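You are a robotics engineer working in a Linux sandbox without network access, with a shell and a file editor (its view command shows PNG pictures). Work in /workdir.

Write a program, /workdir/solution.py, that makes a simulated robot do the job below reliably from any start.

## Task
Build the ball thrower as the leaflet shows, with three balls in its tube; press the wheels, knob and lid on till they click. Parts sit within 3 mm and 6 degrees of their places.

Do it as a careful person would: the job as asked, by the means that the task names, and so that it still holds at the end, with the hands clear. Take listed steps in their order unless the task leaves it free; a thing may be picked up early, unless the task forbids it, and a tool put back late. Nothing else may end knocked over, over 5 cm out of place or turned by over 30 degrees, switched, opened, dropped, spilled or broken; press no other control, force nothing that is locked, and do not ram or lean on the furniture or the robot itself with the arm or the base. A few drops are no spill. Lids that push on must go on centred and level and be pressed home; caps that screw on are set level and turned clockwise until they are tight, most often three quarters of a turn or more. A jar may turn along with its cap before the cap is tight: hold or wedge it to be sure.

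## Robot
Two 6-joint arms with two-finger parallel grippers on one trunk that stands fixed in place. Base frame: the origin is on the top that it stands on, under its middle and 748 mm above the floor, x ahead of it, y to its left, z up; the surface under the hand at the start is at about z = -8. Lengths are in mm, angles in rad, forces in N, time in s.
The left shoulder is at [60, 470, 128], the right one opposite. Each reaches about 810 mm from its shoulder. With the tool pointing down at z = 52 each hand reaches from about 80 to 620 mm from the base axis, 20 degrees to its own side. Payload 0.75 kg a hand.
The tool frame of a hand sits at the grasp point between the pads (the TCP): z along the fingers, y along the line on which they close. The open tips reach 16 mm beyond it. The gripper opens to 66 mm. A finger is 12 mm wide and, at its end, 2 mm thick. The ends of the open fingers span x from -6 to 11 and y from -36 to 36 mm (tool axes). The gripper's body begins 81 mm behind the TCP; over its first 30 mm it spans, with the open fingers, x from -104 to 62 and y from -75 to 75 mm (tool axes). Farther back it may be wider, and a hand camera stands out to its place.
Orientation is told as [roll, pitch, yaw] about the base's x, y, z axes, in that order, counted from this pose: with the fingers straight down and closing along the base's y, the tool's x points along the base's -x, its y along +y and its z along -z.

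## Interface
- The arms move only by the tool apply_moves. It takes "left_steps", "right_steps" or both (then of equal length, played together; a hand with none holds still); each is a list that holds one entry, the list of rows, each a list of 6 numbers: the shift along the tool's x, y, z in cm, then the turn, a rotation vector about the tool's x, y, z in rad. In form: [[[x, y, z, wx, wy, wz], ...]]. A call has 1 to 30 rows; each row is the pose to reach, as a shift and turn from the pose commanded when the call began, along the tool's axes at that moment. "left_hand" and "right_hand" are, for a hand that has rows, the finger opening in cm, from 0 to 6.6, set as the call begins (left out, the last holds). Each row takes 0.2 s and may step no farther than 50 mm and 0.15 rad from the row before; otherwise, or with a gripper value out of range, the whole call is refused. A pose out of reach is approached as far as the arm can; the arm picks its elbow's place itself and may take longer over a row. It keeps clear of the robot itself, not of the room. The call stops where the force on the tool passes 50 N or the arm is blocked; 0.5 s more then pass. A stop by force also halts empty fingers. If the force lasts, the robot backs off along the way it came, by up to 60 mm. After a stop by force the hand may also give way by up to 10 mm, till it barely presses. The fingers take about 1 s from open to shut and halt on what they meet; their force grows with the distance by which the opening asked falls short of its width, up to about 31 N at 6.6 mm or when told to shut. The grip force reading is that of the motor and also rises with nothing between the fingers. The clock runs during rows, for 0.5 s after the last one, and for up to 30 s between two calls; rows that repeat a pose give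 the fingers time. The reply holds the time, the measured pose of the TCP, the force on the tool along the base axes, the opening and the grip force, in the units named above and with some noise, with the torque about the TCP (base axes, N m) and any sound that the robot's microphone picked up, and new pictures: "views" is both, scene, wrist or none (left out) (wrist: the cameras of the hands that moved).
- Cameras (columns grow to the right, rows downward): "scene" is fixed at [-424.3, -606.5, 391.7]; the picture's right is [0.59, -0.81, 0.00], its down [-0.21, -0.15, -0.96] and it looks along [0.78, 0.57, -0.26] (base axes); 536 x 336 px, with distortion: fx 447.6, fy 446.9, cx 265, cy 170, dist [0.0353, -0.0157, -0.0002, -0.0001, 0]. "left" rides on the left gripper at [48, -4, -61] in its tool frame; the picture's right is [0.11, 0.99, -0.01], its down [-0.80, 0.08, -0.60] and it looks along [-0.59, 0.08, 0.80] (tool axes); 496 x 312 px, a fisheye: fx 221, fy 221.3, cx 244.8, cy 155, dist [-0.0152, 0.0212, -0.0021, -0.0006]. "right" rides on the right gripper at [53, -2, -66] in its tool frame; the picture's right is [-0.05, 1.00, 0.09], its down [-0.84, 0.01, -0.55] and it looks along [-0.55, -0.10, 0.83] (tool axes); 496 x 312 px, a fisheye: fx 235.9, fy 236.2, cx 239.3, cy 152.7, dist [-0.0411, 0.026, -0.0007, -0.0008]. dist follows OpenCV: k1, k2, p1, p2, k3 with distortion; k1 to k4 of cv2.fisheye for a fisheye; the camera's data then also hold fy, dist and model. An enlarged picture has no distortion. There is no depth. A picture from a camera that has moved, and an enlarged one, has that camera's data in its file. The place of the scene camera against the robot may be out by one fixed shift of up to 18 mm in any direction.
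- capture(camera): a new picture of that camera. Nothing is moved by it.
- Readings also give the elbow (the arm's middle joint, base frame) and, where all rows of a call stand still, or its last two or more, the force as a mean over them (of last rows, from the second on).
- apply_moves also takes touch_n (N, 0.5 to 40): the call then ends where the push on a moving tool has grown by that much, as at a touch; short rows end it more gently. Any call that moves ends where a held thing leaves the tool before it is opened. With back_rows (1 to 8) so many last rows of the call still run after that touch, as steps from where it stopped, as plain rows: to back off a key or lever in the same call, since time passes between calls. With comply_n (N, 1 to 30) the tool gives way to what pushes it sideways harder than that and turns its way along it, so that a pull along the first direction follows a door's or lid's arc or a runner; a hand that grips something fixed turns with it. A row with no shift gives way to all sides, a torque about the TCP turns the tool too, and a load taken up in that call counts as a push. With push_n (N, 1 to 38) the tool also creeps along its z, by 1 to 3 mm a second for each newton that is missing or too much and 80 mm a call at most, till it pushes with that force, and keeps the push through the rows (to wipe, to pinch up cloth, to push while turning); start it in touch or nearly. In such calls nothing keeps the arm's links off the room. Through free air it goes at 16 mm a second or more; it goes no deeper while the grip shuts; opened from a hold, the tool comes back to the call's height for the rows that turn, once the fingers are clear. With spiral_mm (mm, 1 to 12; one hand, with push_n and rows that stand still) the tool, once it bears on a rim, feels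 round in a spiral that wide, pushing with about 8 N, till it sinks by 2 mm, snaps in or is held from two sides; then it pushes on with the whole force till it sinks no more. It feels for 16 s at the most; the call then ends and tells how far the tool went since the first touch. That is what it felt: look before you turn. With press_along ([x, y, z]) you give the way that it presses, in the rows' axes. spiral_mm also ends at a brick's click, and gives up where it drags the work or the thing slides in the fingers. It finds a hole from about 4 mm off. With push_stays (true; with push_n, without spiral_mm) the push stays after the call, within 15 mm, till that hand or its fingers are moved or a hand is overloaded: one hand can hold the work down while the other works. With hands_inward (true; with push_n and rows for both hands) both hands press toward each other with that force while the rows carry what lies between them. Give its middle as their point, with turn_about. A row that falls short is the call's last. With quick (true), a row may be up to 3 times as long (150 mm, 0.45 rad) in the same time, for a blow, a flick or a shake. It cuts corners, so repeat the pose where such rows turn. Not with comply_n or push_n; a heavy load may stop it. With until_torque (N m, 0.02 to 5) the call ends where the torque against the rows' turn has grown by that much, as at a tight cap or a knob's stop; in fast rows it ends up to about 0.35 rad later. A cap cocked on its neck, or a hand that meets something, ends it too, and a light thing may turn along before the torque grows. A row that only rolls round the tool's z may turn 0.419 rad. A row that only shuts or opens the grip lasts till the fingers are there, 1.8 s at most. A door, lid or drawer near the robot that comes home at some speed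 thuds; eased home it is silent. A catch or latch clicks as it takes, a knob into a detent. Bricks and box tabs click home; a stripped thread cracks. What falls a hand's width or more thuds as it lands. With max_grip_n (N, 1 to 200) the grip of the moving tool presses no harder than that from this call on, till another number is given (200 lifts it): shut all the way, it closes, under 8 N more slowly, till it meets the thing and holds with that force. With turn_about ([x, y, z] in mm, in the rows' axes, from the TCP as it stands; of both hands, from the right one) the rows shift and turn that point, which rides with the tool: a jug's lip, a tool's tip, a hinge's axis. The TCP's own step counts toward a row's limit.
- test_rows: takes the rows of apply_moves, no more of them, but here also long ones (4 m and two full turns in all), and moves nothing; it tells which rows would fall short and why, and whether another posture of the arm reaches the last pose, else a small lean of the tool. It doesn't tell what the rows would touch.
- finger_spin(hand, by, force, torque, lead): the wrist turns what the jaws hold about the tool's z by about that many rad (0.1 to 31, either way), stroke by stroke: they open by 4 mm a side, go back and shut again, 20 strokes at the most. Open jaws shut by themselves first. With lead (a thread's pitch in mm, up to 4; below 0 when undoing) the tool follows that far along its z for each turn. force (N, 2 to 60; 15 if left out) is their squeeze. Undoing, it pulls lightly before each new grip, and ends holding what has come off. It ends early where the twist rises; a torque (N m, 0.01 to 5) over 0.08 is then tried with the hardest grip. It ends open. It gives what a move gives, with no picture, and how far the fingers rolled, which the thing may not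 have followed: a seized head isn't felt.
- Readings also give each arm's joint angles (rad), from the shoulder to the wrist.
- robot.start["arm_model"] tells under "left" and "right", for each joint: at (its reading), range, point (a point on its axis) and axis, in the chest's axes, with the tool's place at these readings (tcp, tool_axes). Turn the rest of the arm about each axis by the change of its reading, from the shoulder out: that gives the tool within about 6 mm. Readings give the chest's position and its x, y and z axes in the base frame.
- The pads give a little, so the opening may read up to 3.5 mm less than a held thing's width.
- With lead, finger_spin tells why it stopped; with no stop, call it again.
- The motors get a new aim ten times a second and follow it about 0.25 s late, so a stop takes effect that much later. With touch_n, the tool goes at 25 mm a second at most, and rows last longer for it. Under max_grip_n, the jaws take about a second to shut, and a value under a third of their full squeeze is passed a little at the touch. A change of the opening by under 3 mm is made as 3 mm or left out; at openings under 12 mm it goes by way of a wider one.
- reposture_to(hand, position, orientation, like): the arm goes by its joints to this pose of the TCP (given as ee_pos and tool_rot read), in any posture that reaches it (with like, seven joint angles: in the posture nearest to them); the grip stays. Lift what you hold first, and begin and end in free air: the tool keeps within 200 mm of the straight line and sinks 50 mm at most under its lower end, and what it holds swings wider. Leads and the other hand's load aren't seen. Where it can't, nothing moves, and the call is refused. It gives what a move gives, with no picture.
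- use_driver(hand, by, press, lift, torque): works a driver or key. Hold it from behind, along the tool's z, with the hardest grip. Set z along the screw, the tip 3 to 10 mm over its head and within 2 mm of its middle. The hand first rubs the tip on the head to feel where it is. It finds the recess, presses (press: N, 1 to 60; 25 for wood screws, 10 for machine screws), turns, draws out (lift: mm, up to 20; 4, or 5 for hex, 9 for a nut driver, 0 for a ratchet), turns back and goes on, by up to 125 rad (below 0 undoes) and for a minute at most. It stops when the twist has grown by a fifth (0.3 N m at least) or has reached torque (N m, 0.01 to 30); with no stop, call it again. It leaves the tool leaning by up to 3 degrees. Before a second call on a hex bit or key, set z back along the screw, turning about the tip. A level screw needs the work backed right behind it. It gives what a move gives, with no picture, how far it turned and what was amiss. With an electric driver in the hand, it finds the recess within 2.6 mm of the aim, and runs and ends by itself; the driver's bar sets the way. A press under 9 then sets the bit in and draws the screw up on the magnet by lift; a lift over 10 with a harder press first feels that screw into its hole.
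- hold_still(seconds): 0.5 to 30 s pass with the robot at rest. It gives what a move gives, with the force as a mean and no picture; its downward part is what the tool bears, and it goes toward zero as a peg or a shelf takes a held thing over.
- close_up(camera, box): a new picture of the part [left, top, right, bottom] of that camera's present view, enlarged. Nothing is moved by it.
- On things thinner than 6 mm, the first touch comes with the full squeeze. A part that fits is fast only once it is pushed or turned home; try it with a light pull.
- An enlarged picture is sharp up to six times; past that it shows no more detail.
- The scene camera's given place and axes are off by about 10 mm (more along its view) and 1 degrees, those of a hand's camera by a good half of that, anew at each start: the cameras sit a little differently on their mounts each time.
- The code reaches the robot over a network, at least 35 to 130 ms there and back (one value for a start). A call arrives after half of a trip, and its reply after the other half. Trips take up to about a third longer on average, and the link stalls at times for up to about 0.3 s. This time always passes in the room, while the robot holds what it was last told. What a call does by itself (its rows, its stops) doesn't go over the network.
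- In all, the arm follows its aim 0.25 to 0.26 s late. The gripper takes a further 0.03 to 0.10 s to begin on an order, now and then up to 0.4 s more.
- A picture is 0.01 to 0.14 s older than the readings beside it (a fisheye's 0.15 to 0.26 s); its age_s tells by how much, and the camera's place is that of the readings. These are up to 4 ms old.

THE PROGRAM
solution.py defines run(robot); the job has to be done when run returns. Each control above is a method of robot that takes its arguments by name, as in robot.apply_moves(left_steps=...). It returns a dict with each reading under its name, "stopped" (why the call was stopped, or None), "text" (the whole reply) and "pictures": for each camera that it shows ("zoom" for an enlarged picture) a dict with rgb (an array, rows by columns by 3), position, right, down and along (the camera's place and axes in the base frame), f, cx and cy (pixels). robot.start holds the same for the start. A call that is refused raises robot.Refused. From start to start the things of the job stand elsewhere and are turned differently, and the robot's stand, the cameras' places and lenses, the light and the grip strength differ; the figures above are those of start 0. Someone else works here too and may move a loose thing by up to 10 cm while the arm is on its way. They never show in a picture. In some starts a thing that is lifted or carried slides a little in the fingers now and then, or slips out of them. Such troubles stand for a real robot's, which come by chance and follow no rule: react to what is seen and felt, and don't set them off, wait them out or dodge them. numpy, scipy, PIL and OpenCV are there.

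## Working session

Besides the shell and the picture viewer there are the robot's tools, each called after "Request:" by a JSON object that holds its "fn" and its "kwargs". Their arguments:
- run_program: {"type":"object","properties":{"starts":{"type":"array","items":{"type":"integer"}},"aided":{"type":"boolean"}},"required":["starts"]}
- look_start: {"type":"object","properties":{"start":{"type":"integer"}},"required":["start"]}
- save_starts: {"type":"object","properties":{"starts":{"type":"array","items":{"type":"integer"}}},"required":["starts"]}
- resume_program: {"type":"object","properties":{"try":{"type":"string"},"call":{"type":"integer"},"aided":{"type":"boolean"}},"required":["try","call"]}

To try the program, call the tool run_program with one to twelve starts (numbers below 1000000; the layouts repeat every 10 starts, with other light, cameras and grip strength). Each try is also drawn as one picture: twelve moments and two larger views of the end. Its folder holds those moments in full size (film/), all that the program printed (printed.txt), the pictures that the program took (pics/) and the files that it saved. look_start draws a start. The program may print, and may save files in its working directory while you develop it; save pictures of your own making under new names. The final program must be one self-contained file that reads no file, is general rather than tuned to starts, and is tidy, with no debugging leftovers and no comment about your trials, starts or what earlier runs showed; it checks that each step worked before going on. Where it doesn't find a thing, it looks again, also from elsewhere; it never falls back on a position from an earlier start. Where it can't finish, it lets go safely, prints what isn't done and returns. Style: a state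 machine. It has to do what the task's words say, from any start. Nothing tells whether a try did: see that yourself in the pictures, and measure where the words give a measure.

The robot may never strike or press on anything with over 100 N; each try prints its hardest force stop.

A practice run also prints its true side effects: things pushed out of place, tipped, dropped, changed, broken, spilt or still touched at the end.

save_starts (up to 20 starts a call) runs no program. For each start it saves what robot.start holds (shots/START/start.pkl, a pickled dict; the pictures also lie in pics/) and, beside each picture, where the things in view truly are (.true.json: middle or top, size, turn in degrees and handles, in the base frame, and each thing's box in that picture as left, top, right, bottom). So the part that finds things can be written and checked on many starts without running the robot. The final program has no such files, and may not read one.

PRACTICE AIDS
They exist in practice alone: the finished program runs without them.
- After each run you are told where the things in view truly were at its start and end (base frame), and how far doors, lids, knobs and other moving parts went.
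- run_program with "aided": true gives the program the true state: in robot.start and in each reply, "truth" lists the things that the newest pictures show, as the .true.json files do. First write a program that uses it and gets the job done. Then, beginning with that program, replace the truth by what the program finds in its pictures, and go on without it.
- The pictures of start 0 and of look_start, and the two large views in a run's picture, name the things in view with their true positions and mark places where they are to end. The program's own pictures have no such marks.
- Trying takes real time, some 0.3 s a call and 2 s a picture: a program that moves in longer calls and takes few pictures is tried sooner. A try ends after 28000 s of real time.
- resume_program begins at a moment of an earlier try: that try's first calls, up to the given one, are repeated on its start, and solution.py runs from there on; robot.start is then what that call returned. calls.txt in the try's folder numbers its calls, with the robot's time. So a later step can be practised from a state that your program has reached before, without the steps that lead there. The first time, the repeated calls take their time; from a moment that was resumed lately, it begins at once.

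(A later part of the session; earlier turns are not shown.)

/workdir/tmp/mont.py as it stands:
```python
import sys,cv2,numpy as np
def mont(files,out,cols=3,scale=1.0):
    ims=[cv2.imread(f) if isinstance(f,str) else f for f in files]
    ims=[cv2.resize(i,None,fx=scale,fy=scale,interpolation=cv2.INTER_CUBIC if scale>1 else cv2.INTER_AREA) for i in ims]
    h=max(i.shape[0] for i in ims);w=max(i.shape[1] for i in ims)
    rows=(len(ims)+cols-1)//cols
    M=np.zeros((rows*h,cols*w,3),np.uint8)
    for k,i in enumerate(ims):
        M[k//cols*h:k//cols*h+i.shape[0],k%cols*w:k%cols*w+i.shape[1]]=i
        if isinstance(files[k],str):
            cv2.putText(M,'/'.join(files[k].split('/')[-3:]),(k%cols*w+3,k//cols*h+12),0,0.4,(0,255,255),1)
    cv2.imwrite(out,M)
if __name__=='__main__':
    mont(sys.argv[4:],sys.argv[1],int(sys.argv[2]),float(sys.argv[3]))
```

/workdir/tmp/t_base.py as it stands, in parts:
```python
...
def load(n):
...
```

```bash
cd /workdir && cat > tmp/t_s.py <<'E'
import pickle,numpy as np
np.set_printoptions(precision=2,suppress=True,linewidth=220)
M,start=pickle.load(open('runs/008_start21/log.pkl','rb'))
S=[m for m in M if m[0]=='still']
for m in S[::3]: print(m[3]['left_ee_pos'],m[3]['left_tool_rot'],m[3]['left_joint angles'],m[3]['left_elbow'])
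for n in ('j0','j1','j2','j4'):
    S=[m for m in M if m[0]==n];R=np.array([m[2] for m in S])*1000;Q=np.array([m[3]['left_joint angles'] for m in S])[:,[0,1,3,4,5,6]]*1000
    print(n,'rms step (IK)',np.sqrt((np.diff(R,axis=0)**2).mean(0)),'(joints)',np.sqrt((np.diff(Q,axis=0)**2).mean(0)))
S=[m for m in M if m[0]=='j1']
for j in(1,2,4): print(' '.join('%.0f'%((m[2][j]-S[0][2][j])*1000) for m in S))
for m in S[:12]: print(m[3]['left_ee_pos'],m[3]['left_tool_rot'],m[3]['left_joint angles'],m[3]['left_elbow'],m[3]['t'])
E
python3 tmp/t_s.py; sed -n 30,50p runs/011_start21/calls.txt | tr '\n' ';'
```

```text
[330.6, 177.6, 217.9] [0.0, 0.005, -0.802] [0.824, 0.134, 0.0, 1.435, 0.0, 1.578, 0.023] [128.0, 397.2, 416.9]
[330.6, 177.6, 217.9] [0.0, 0.005, -0.802] [0.824, 0.136, 0.0, 1.435, 0.0, 1.578, 0.023] [128.0, 397.2, 416.9]
[330.6, 177.6, 217.9] [0.0, 0.005, -0.802] [0.824, 0.136, 0.0, 1.435, 0.0, 1.578, 0.023] [128.0, 397.2, 416.9]
[330.6, 177.6, 217.9] [0.0, 0.005, -0.802] [0.824, 0.136, 0.0, 1.435, 0.0, 1.578, 0.023] [128.0, 397.2, 416.9]
[330.6, 177.6, 217.9] [0.0, 0.005, -0.802] [0.824, 0.136, 0.0, 1.435, 0.0, 1.578, 0.023] [128.0, 397.2, 416.9]
[330.7, 177.6, 217.9] [0.0, 0.005, -0.802] [0.824, 0.136, 0.0, 1.435, 0.0, 1.578, 0.023] [128.0, 397.2, 416.9]
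j0 rms step (IK) [1.07 0.58 0.81 0.01 0.83 1.58] (joints) [1.01 0.   0.57 0.   0.46 1.43]
j1 rms step (IK) [0.44 2.93 0.99 1.01 2.54 1.79] (joints) [0.52 2.69 0.33 0.85 2.07 1.21]
j2 rms step (IK) [0.43 0.63 2.43 0.79 1.46 0.5 ] (joints) [0.   0.33 2.69 0.94 1.88 0.  ]
j4 rms step (IK) [0.21 0.37 0.5  0.67 2.61 0.42] (joints) [0.   0.   0.46 0.66 2.51 0.33]
0 -1 -1 7 7 12 12 12 19 19 19 18 18 18 18 18 18 17 18 18 17 16 17 4 5 4 3 3 2 2 3 3 2 3 4 7 8 9
0 2 3 3 3 2 3 4 2 2 2 3 4 3 3 3 3 5 4 5 3 3 2 4 3 3 3 3 4 4 3 3 3 3 3 4 3 3
0 -4 -8 -5 -5 -5 -5 -7 -5 -5 -5 -2 -3 0 -2 -2 -2 -6 -6 -5 -2 -1 5 -3 1 -3 -2 -2 -3 -3 -4 -4 -4 -4 -0 -0 0 -5
[332.0, 176.7, 218.8] [0.0, 0.0, -0.804] [0.824, 0.136, 0.0, 1.429, 0.0, 1.576, 0.017] [127.9, 397.0, 416.9] 52.3
[332.2, 176.6, 218.7] [0.0, -0.003, -0.806] [0.824, 0.136, 0.0, 1.429, 0.0, 1.573, 0.016] [127.9, 397.0, 416.9] 53.0
[332.7, 176.3, 218.1] [0.0, -0.005, -0.806] [0.824, 0.136, 0.0, 1.431, 0.0, 1.569, 0.016] [127.9, 397.0, 416.9] 53.8
[332.7, 176.0, 215.0] [0.0, 0.005, -0.802] [0.824, 0.145, 0.0, 1.431, 0.0, 1.571, 0.019] [129.0, 395.0, 416.0] 54.7
[332.7, 176.0, 215.0] [0.0, 0.005, -0.805] [0.824, 0.145, 0.0, 1.431, 0.0, 1.571, 0.019] [129.0, 395.0, 416.0] 55.5
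[333.1, 175.6, 213.5] [0.0, 0.009, -0.805] [0.824, 0.148, 0.0, 1.431, 0.0, 1.571, 0.017] [130.0, 394.0, 416.0] 56.2
[333.5, 175.9, 213.3] [0.0, 0.009, -0.807] [0.822, 0.148, 0.0, 1.431, 0.0, 1.571, 0.016] [130.0, 394.0, 416.0] 57.0
[333.5, 175.9, 212.9] [0.0, 0.009, -0.807] [0.822, 0.15, 0.0, 1.431, 0.0, 1.571, 0.016] [130.0, 394.0, 416.0] 57.8
[333.9, 175.5, 210.7] [0.002, 0.016, -0.803] [0.822, 0.155, 0.0, 1.431, 0.0, 1.571, 0.017] [132.0, 393.1, 415.0] 58.5
[334.0, 175.5, 210.6] [0.002, 0.016, -0.805] [0.822, 0.155, 0.0, 1.431, 0.0, 1.571, 0.017] [132.0, 393.1, 415.0] 59.3
[334.0, 175.5, 210.6] [0.002, 0.016, -0.805] [0.822, 0.155, 0.0, 1.431, 0.0, 1.571, 0.017] [132.0, 393.1, 415.0] 60.0
[333.9, 176.5, 210.5] [0.002, 0.019, -0.805] [0.82, 0.155, 0.0, 1.431, 0.0, 1.573, 0.014] [132.0, 393.1, 415.0] 60.8
30 40.8 s apply_moves;31 41.6 s apply_moves;32 42.3 s apply_moves;33 43.1 s apply_moves;34 43.9 s apply_moves;35 44.8 s apply_moves;36 45.6 s apply_moves;37 46.4 s apply_moves;38 47.4 s apply_moves;39 48.7 s apply_moves;40 50.1 s apply_moves;41 51.5 s apply_moves;42 52.9 s apply_moves;43 54.2 s apply_moves;44 55.0 s apply_moves;45 55.8 s apply_moves;46 56.5 s apply_moves;47 57.3 s apply_moves;48 58.0 s apply_moves;49 58.8 s apply_moves;50 59.6 s apply_moves;
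```

```bash
cd /workdir && cat > tmp/t_s.py <<'E'
import pickle,numpy as np
M,start=pickle.load(open('runs/008_start21/log.pkl','rb'))
for n,js in (('j0',(0,5)),('j2',(2,4)),('j3',(3,5,0)),('j4',(4,)),('j5',(5,))):
    i0=[i for i,m in enumerate(M) if m[0]==n][0]-1;S=[m for m in M if m[0]==n]
    j=int(n[1]);print(n,'aim',' '.join('%3.0f'%((m[1][j]-M[i0][1][j])*1000) for m in S))
    for j in js: print('   r%d '%j,' '.join('%3.0f'%((m[2][j]-M[i0][2][j])*1000) for m in S))
E
python3 tmp/t_s.py
```

```text
j0 aim   1   2   3   4   5   6   7   8   9  10   9   8   7   6   5   4   3   2   1   0  -1  -2  -3  -4  -5  -6  -5  -4  -3  -2  -1   0   1   2   3   4   5   6
   r0    0  -0  -0  -0   1   1   1   1   3   5   5   5   4   4   4   4   4   4   2   2   2   2  -1  -1  -4  -4  -4  -4  -4  -4  -4  -4  -3  -3  -3  -3   1   1
   r5    0   1   3   5   6   6   6   6   6   6   6   6   5   3   3  -1   5   5   4   4   4   4   3   3   4   4   4   6   6   6   6   6   3   3   3   3   4   4
j2 aim   2   4   6   8  10  12  14  16  18  20  18  16  14  12  10   8   6   4   2   0  -2  -4  -6  -8 -10 -12 -10  -8  -6  -4  -2   0   2   4   6   8  10  12
   r2    1   1   4   4   4  10  11  13  14  19  18  18  19  19  16  16  16  13   9   4   1   3  -0  -2  -2  -5  -5  -5  -5  -6  -6  -6  -3  -3  -2   3   4   4
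   r4    3   1  -1  -1  -1  -3  -4  -1  -2  -3  -1  -1  -1   2  -1   0   0   1   2   3   1   0   1  -1  -1  -1  -1  -1  -1   3   3   3   1   2   2   3   2   2
j3 aim   1   2   3   4   5   6   7   8   9  10   9   8   7   6   5   4   3   2   1  -0  -1  -2  -3  -4  -5  -6  -5  -4  -3  -2  -1  -0   1   2   3   4   5   6
   r3   -0  -0  -0  -0  -0  -0   0   8   8   8   8   8   8   8   8   3   3   3   3   3   3  -0  -2  -2  -2  -2  -2  -2  -2  -2  -2  -2  -2  -2  -2  -2  -2   7
   r5   -0  -0   0   0   0   0   3   3   4   4   4   4   4   4   4   3   3   3   3   3   3   3   4   3   3   3   3   3   3   3   3   3   3   3   3   3   3   0
   r0    0   0   0   0   0   0   1   1   2   2   2   2   2   2   2   1   1   1   1   1   1   1   2   1   1   1   1   1   1   1   1   1   1   1   1   1   1   1
j4 aim   1   2   3   4   5   6   7   8   9  10   9   8   7   6   5   4   3   2   1   0  -1  -2  -3  -4  -5  -6  -5  -4  -3  -2  -1   0   1   2   3   4   5   6
   r4   -0  -0   7   7   7   7   8   8   8   8   8   8  10  10  10  10  10  10  10  10   3   3   3   3   3  -5  -4  -4  -4   4   7   7   7   7   7   7   7   4
j5 aim   1   2   3   4   5   6   7   8   9  10   9   8   7   6   5   4   3   2   1   0  -1  -2  -3  -4  -5  -6  -5  -4  -3  -2  -1   0   1   2   3   4   5   6
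   r5    0   0   0   0   0   0   0   5   5   5   5   5   7   9   9   2   2   2   2   2   2   2   2  -3  -3  -3  -3  -5  -5  -5  -5  -5   0   0   0   0   0   0
```

```bash
cd /workdir
df -h /workdir | tail -1; du -sh runs; ls runs/010_start28/pics | head -4; python3 - <<'E'
import json,glob,numpy as np
for s in range(20):
    T={}
    for f in glob.glob(f'/workdir/shots/{s}/pics/*.true.json'):
        for t in json.load(open(f))['things']: T[(t['name'],tuple(t['centre']))]=t
    b=[t for t in T.values() if 'base' in t['name']][0];sc=b['size'][0]/270
    print(s,'%.3f'%sc,[(t['name'],t['tilt']) for t in T.values() if t.get('tilt') and 'ball' not in t['name'][-4:] and 'leaf' not in t['name']],[(np.array(t['size'])/sc).round(1).tolist() for t in T.values() if 'holder' in t['name']],{t['name'] for t in T.values()}-{'thrower base','white ball chute','wheel motor','orange ramp','red wheel guard','battery pack','clear feed tube','yellow practice ball','green throwing wheel','white speed knob','blue tube lid','ball holder','leaflet'})
E
cd runs/010_start28; ls d*ball* d*tube* d*lid* | tr '\n' ' '; python3 ../../tmp/mont.py /workdir/tmp/m.png 3 0.6 $(ls d*tube* | head -5) $(ls d*ball* | head -7)
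```

```text
/dev/vda        252G  2.4G   79G   3% /
987M	runs
000_left.json
000_left.png
000_right.json
000_right.png
0 1.067 [] [] set()
1 1.048 [] [[185.1, 45.8, 13.4]] set()
2 0.952 [] [] set()
3 0.926 [] [[208.4, 51.8, 15.1]] set()
4 1.004 [] [] set()
5 0.926 [] [] set()
6 0.959 [] [[212.7, 53.2, 14.6]] set()
7 1.007 [] [[201.5, 50.6, 12.9]] set()
8 1.041 [] [[195.1, 49.0, 11.5]] set()
9 0.993 [] [[190.4, 47.4, 14.1]] set()
10 1.067 [] [] set()
11 1.048 [] [[185.1, 45.8, 13.4]] set()
12 0.952 [] [[199.6, 50.4, 12.6]] set()
13 0.926 [] [] set()
14 1.004 [] [] set()
15 0.926 [] [[214.9, 54.0, 14.0]] set()
16 0.959 [] [[212.7, 53.2, 14.6]] set()
17 1.007 [] [[201.5, 50.6, 12.9]] set()
18 1.041 [] [[195.1, 49.0, 11.5]] set()
19 0.993 [] [[190.4, 47.4, 14.1]] set()
d046_picktube.jpg d047_hovtube.jpg d048_lowtube.jpg d049_intube.jpg d050_donetube.jpg d051_pickball.jpg d052_hovball.jpg d053_lowball.jpg d054_inball.jpg d055_doneball.jpg d056_pickball.jpg d057_hovball.jpg d058_lowball.jpg d059_inball.jpg d060_doneball.jpg d061_pickball.jpg d062_hovball.jpg d063_lowball.jpg d064_inball.jpg d065_doneball.jpg ls: cannot access 'd*lid*': No such file or directory
```

View /workdir/tmp/m.png

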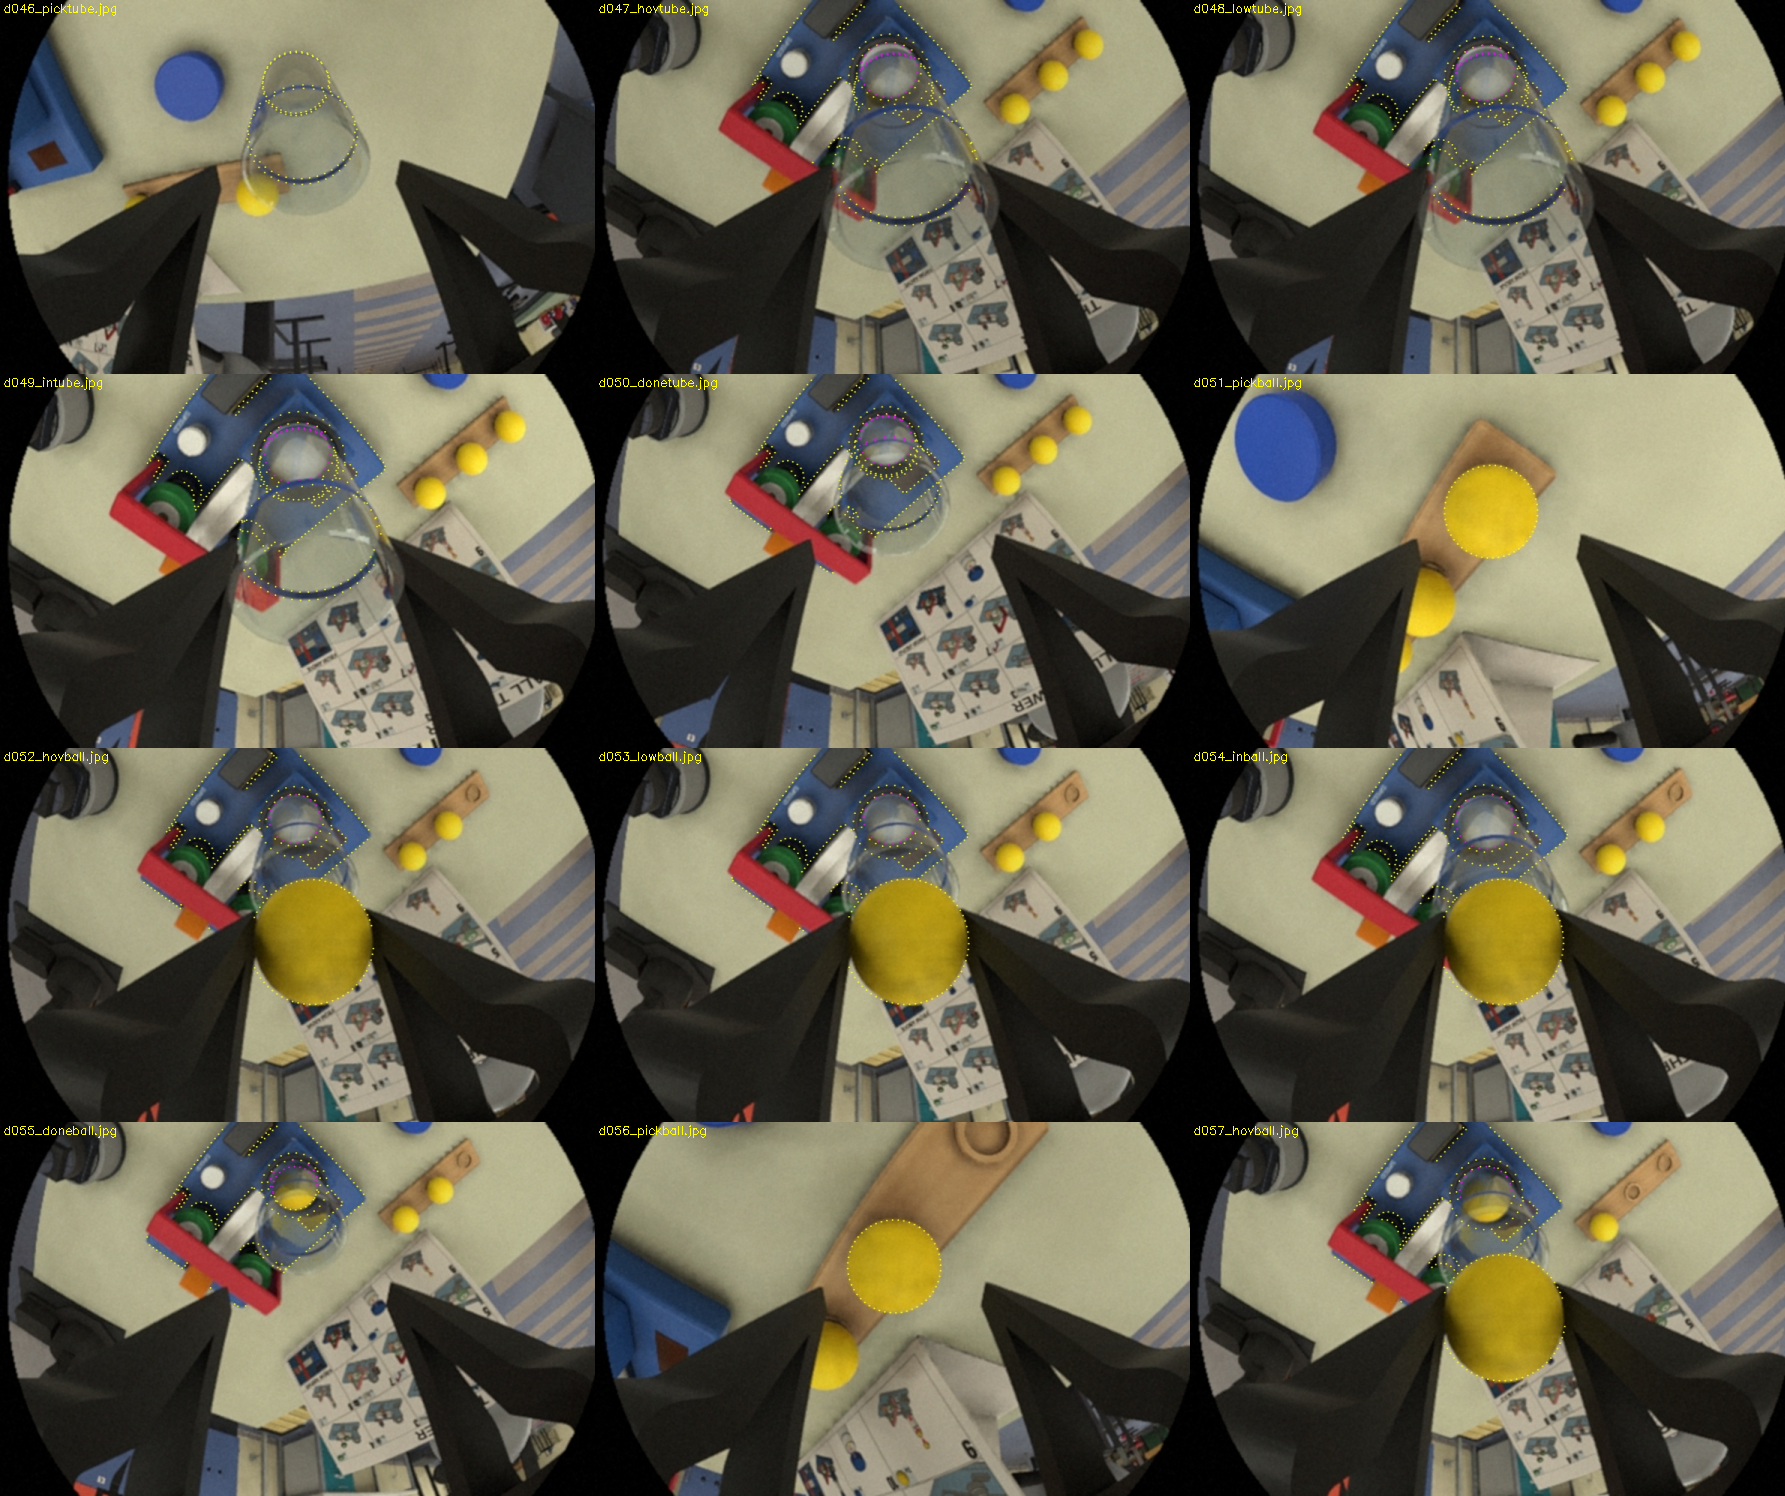

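```bash
cd /workdir && python3 - <<'E'
import cv2,glob,numpy as np
out=[]
for run in('010_start28','010_start29'):
  P=sorted(glob.glob(f'runs/{run}/pics/*_left.png'));I=[cv2.imread(p) for p in P]
  row=[]
  for tag in('picktube','lowtube','donetube'):
    d=cv2.resize(cv2.imread(glob.glob(f'runs/{run}/d*{tag}.jpg')[0]),I[0].shape[1::-1],interpolation=cv2.INTER_AREA).astype(float)
    k=np.argmin([np.abs(i-d).mean() for i in I]);print(P[k])
    row.append(cv2.resize(I[k][10:230,150:340],None,fx=3,fy=3,interpolation=cv2.INTER_CUBIC))
  out.append(np.hstack(row))
cv2.imwrite('tmp/m.png',np.vstack(out))
E
```

```text
runs/010_start28/pics/398_left.png
runs/010_start28/pics/408_left.png
runs/010_start28/pics/419_left.png
runs/010_start29/pics/381_left.png
runs/010_start29/pics/393_left.png
runs/010_start29/pics/403_left.png
```

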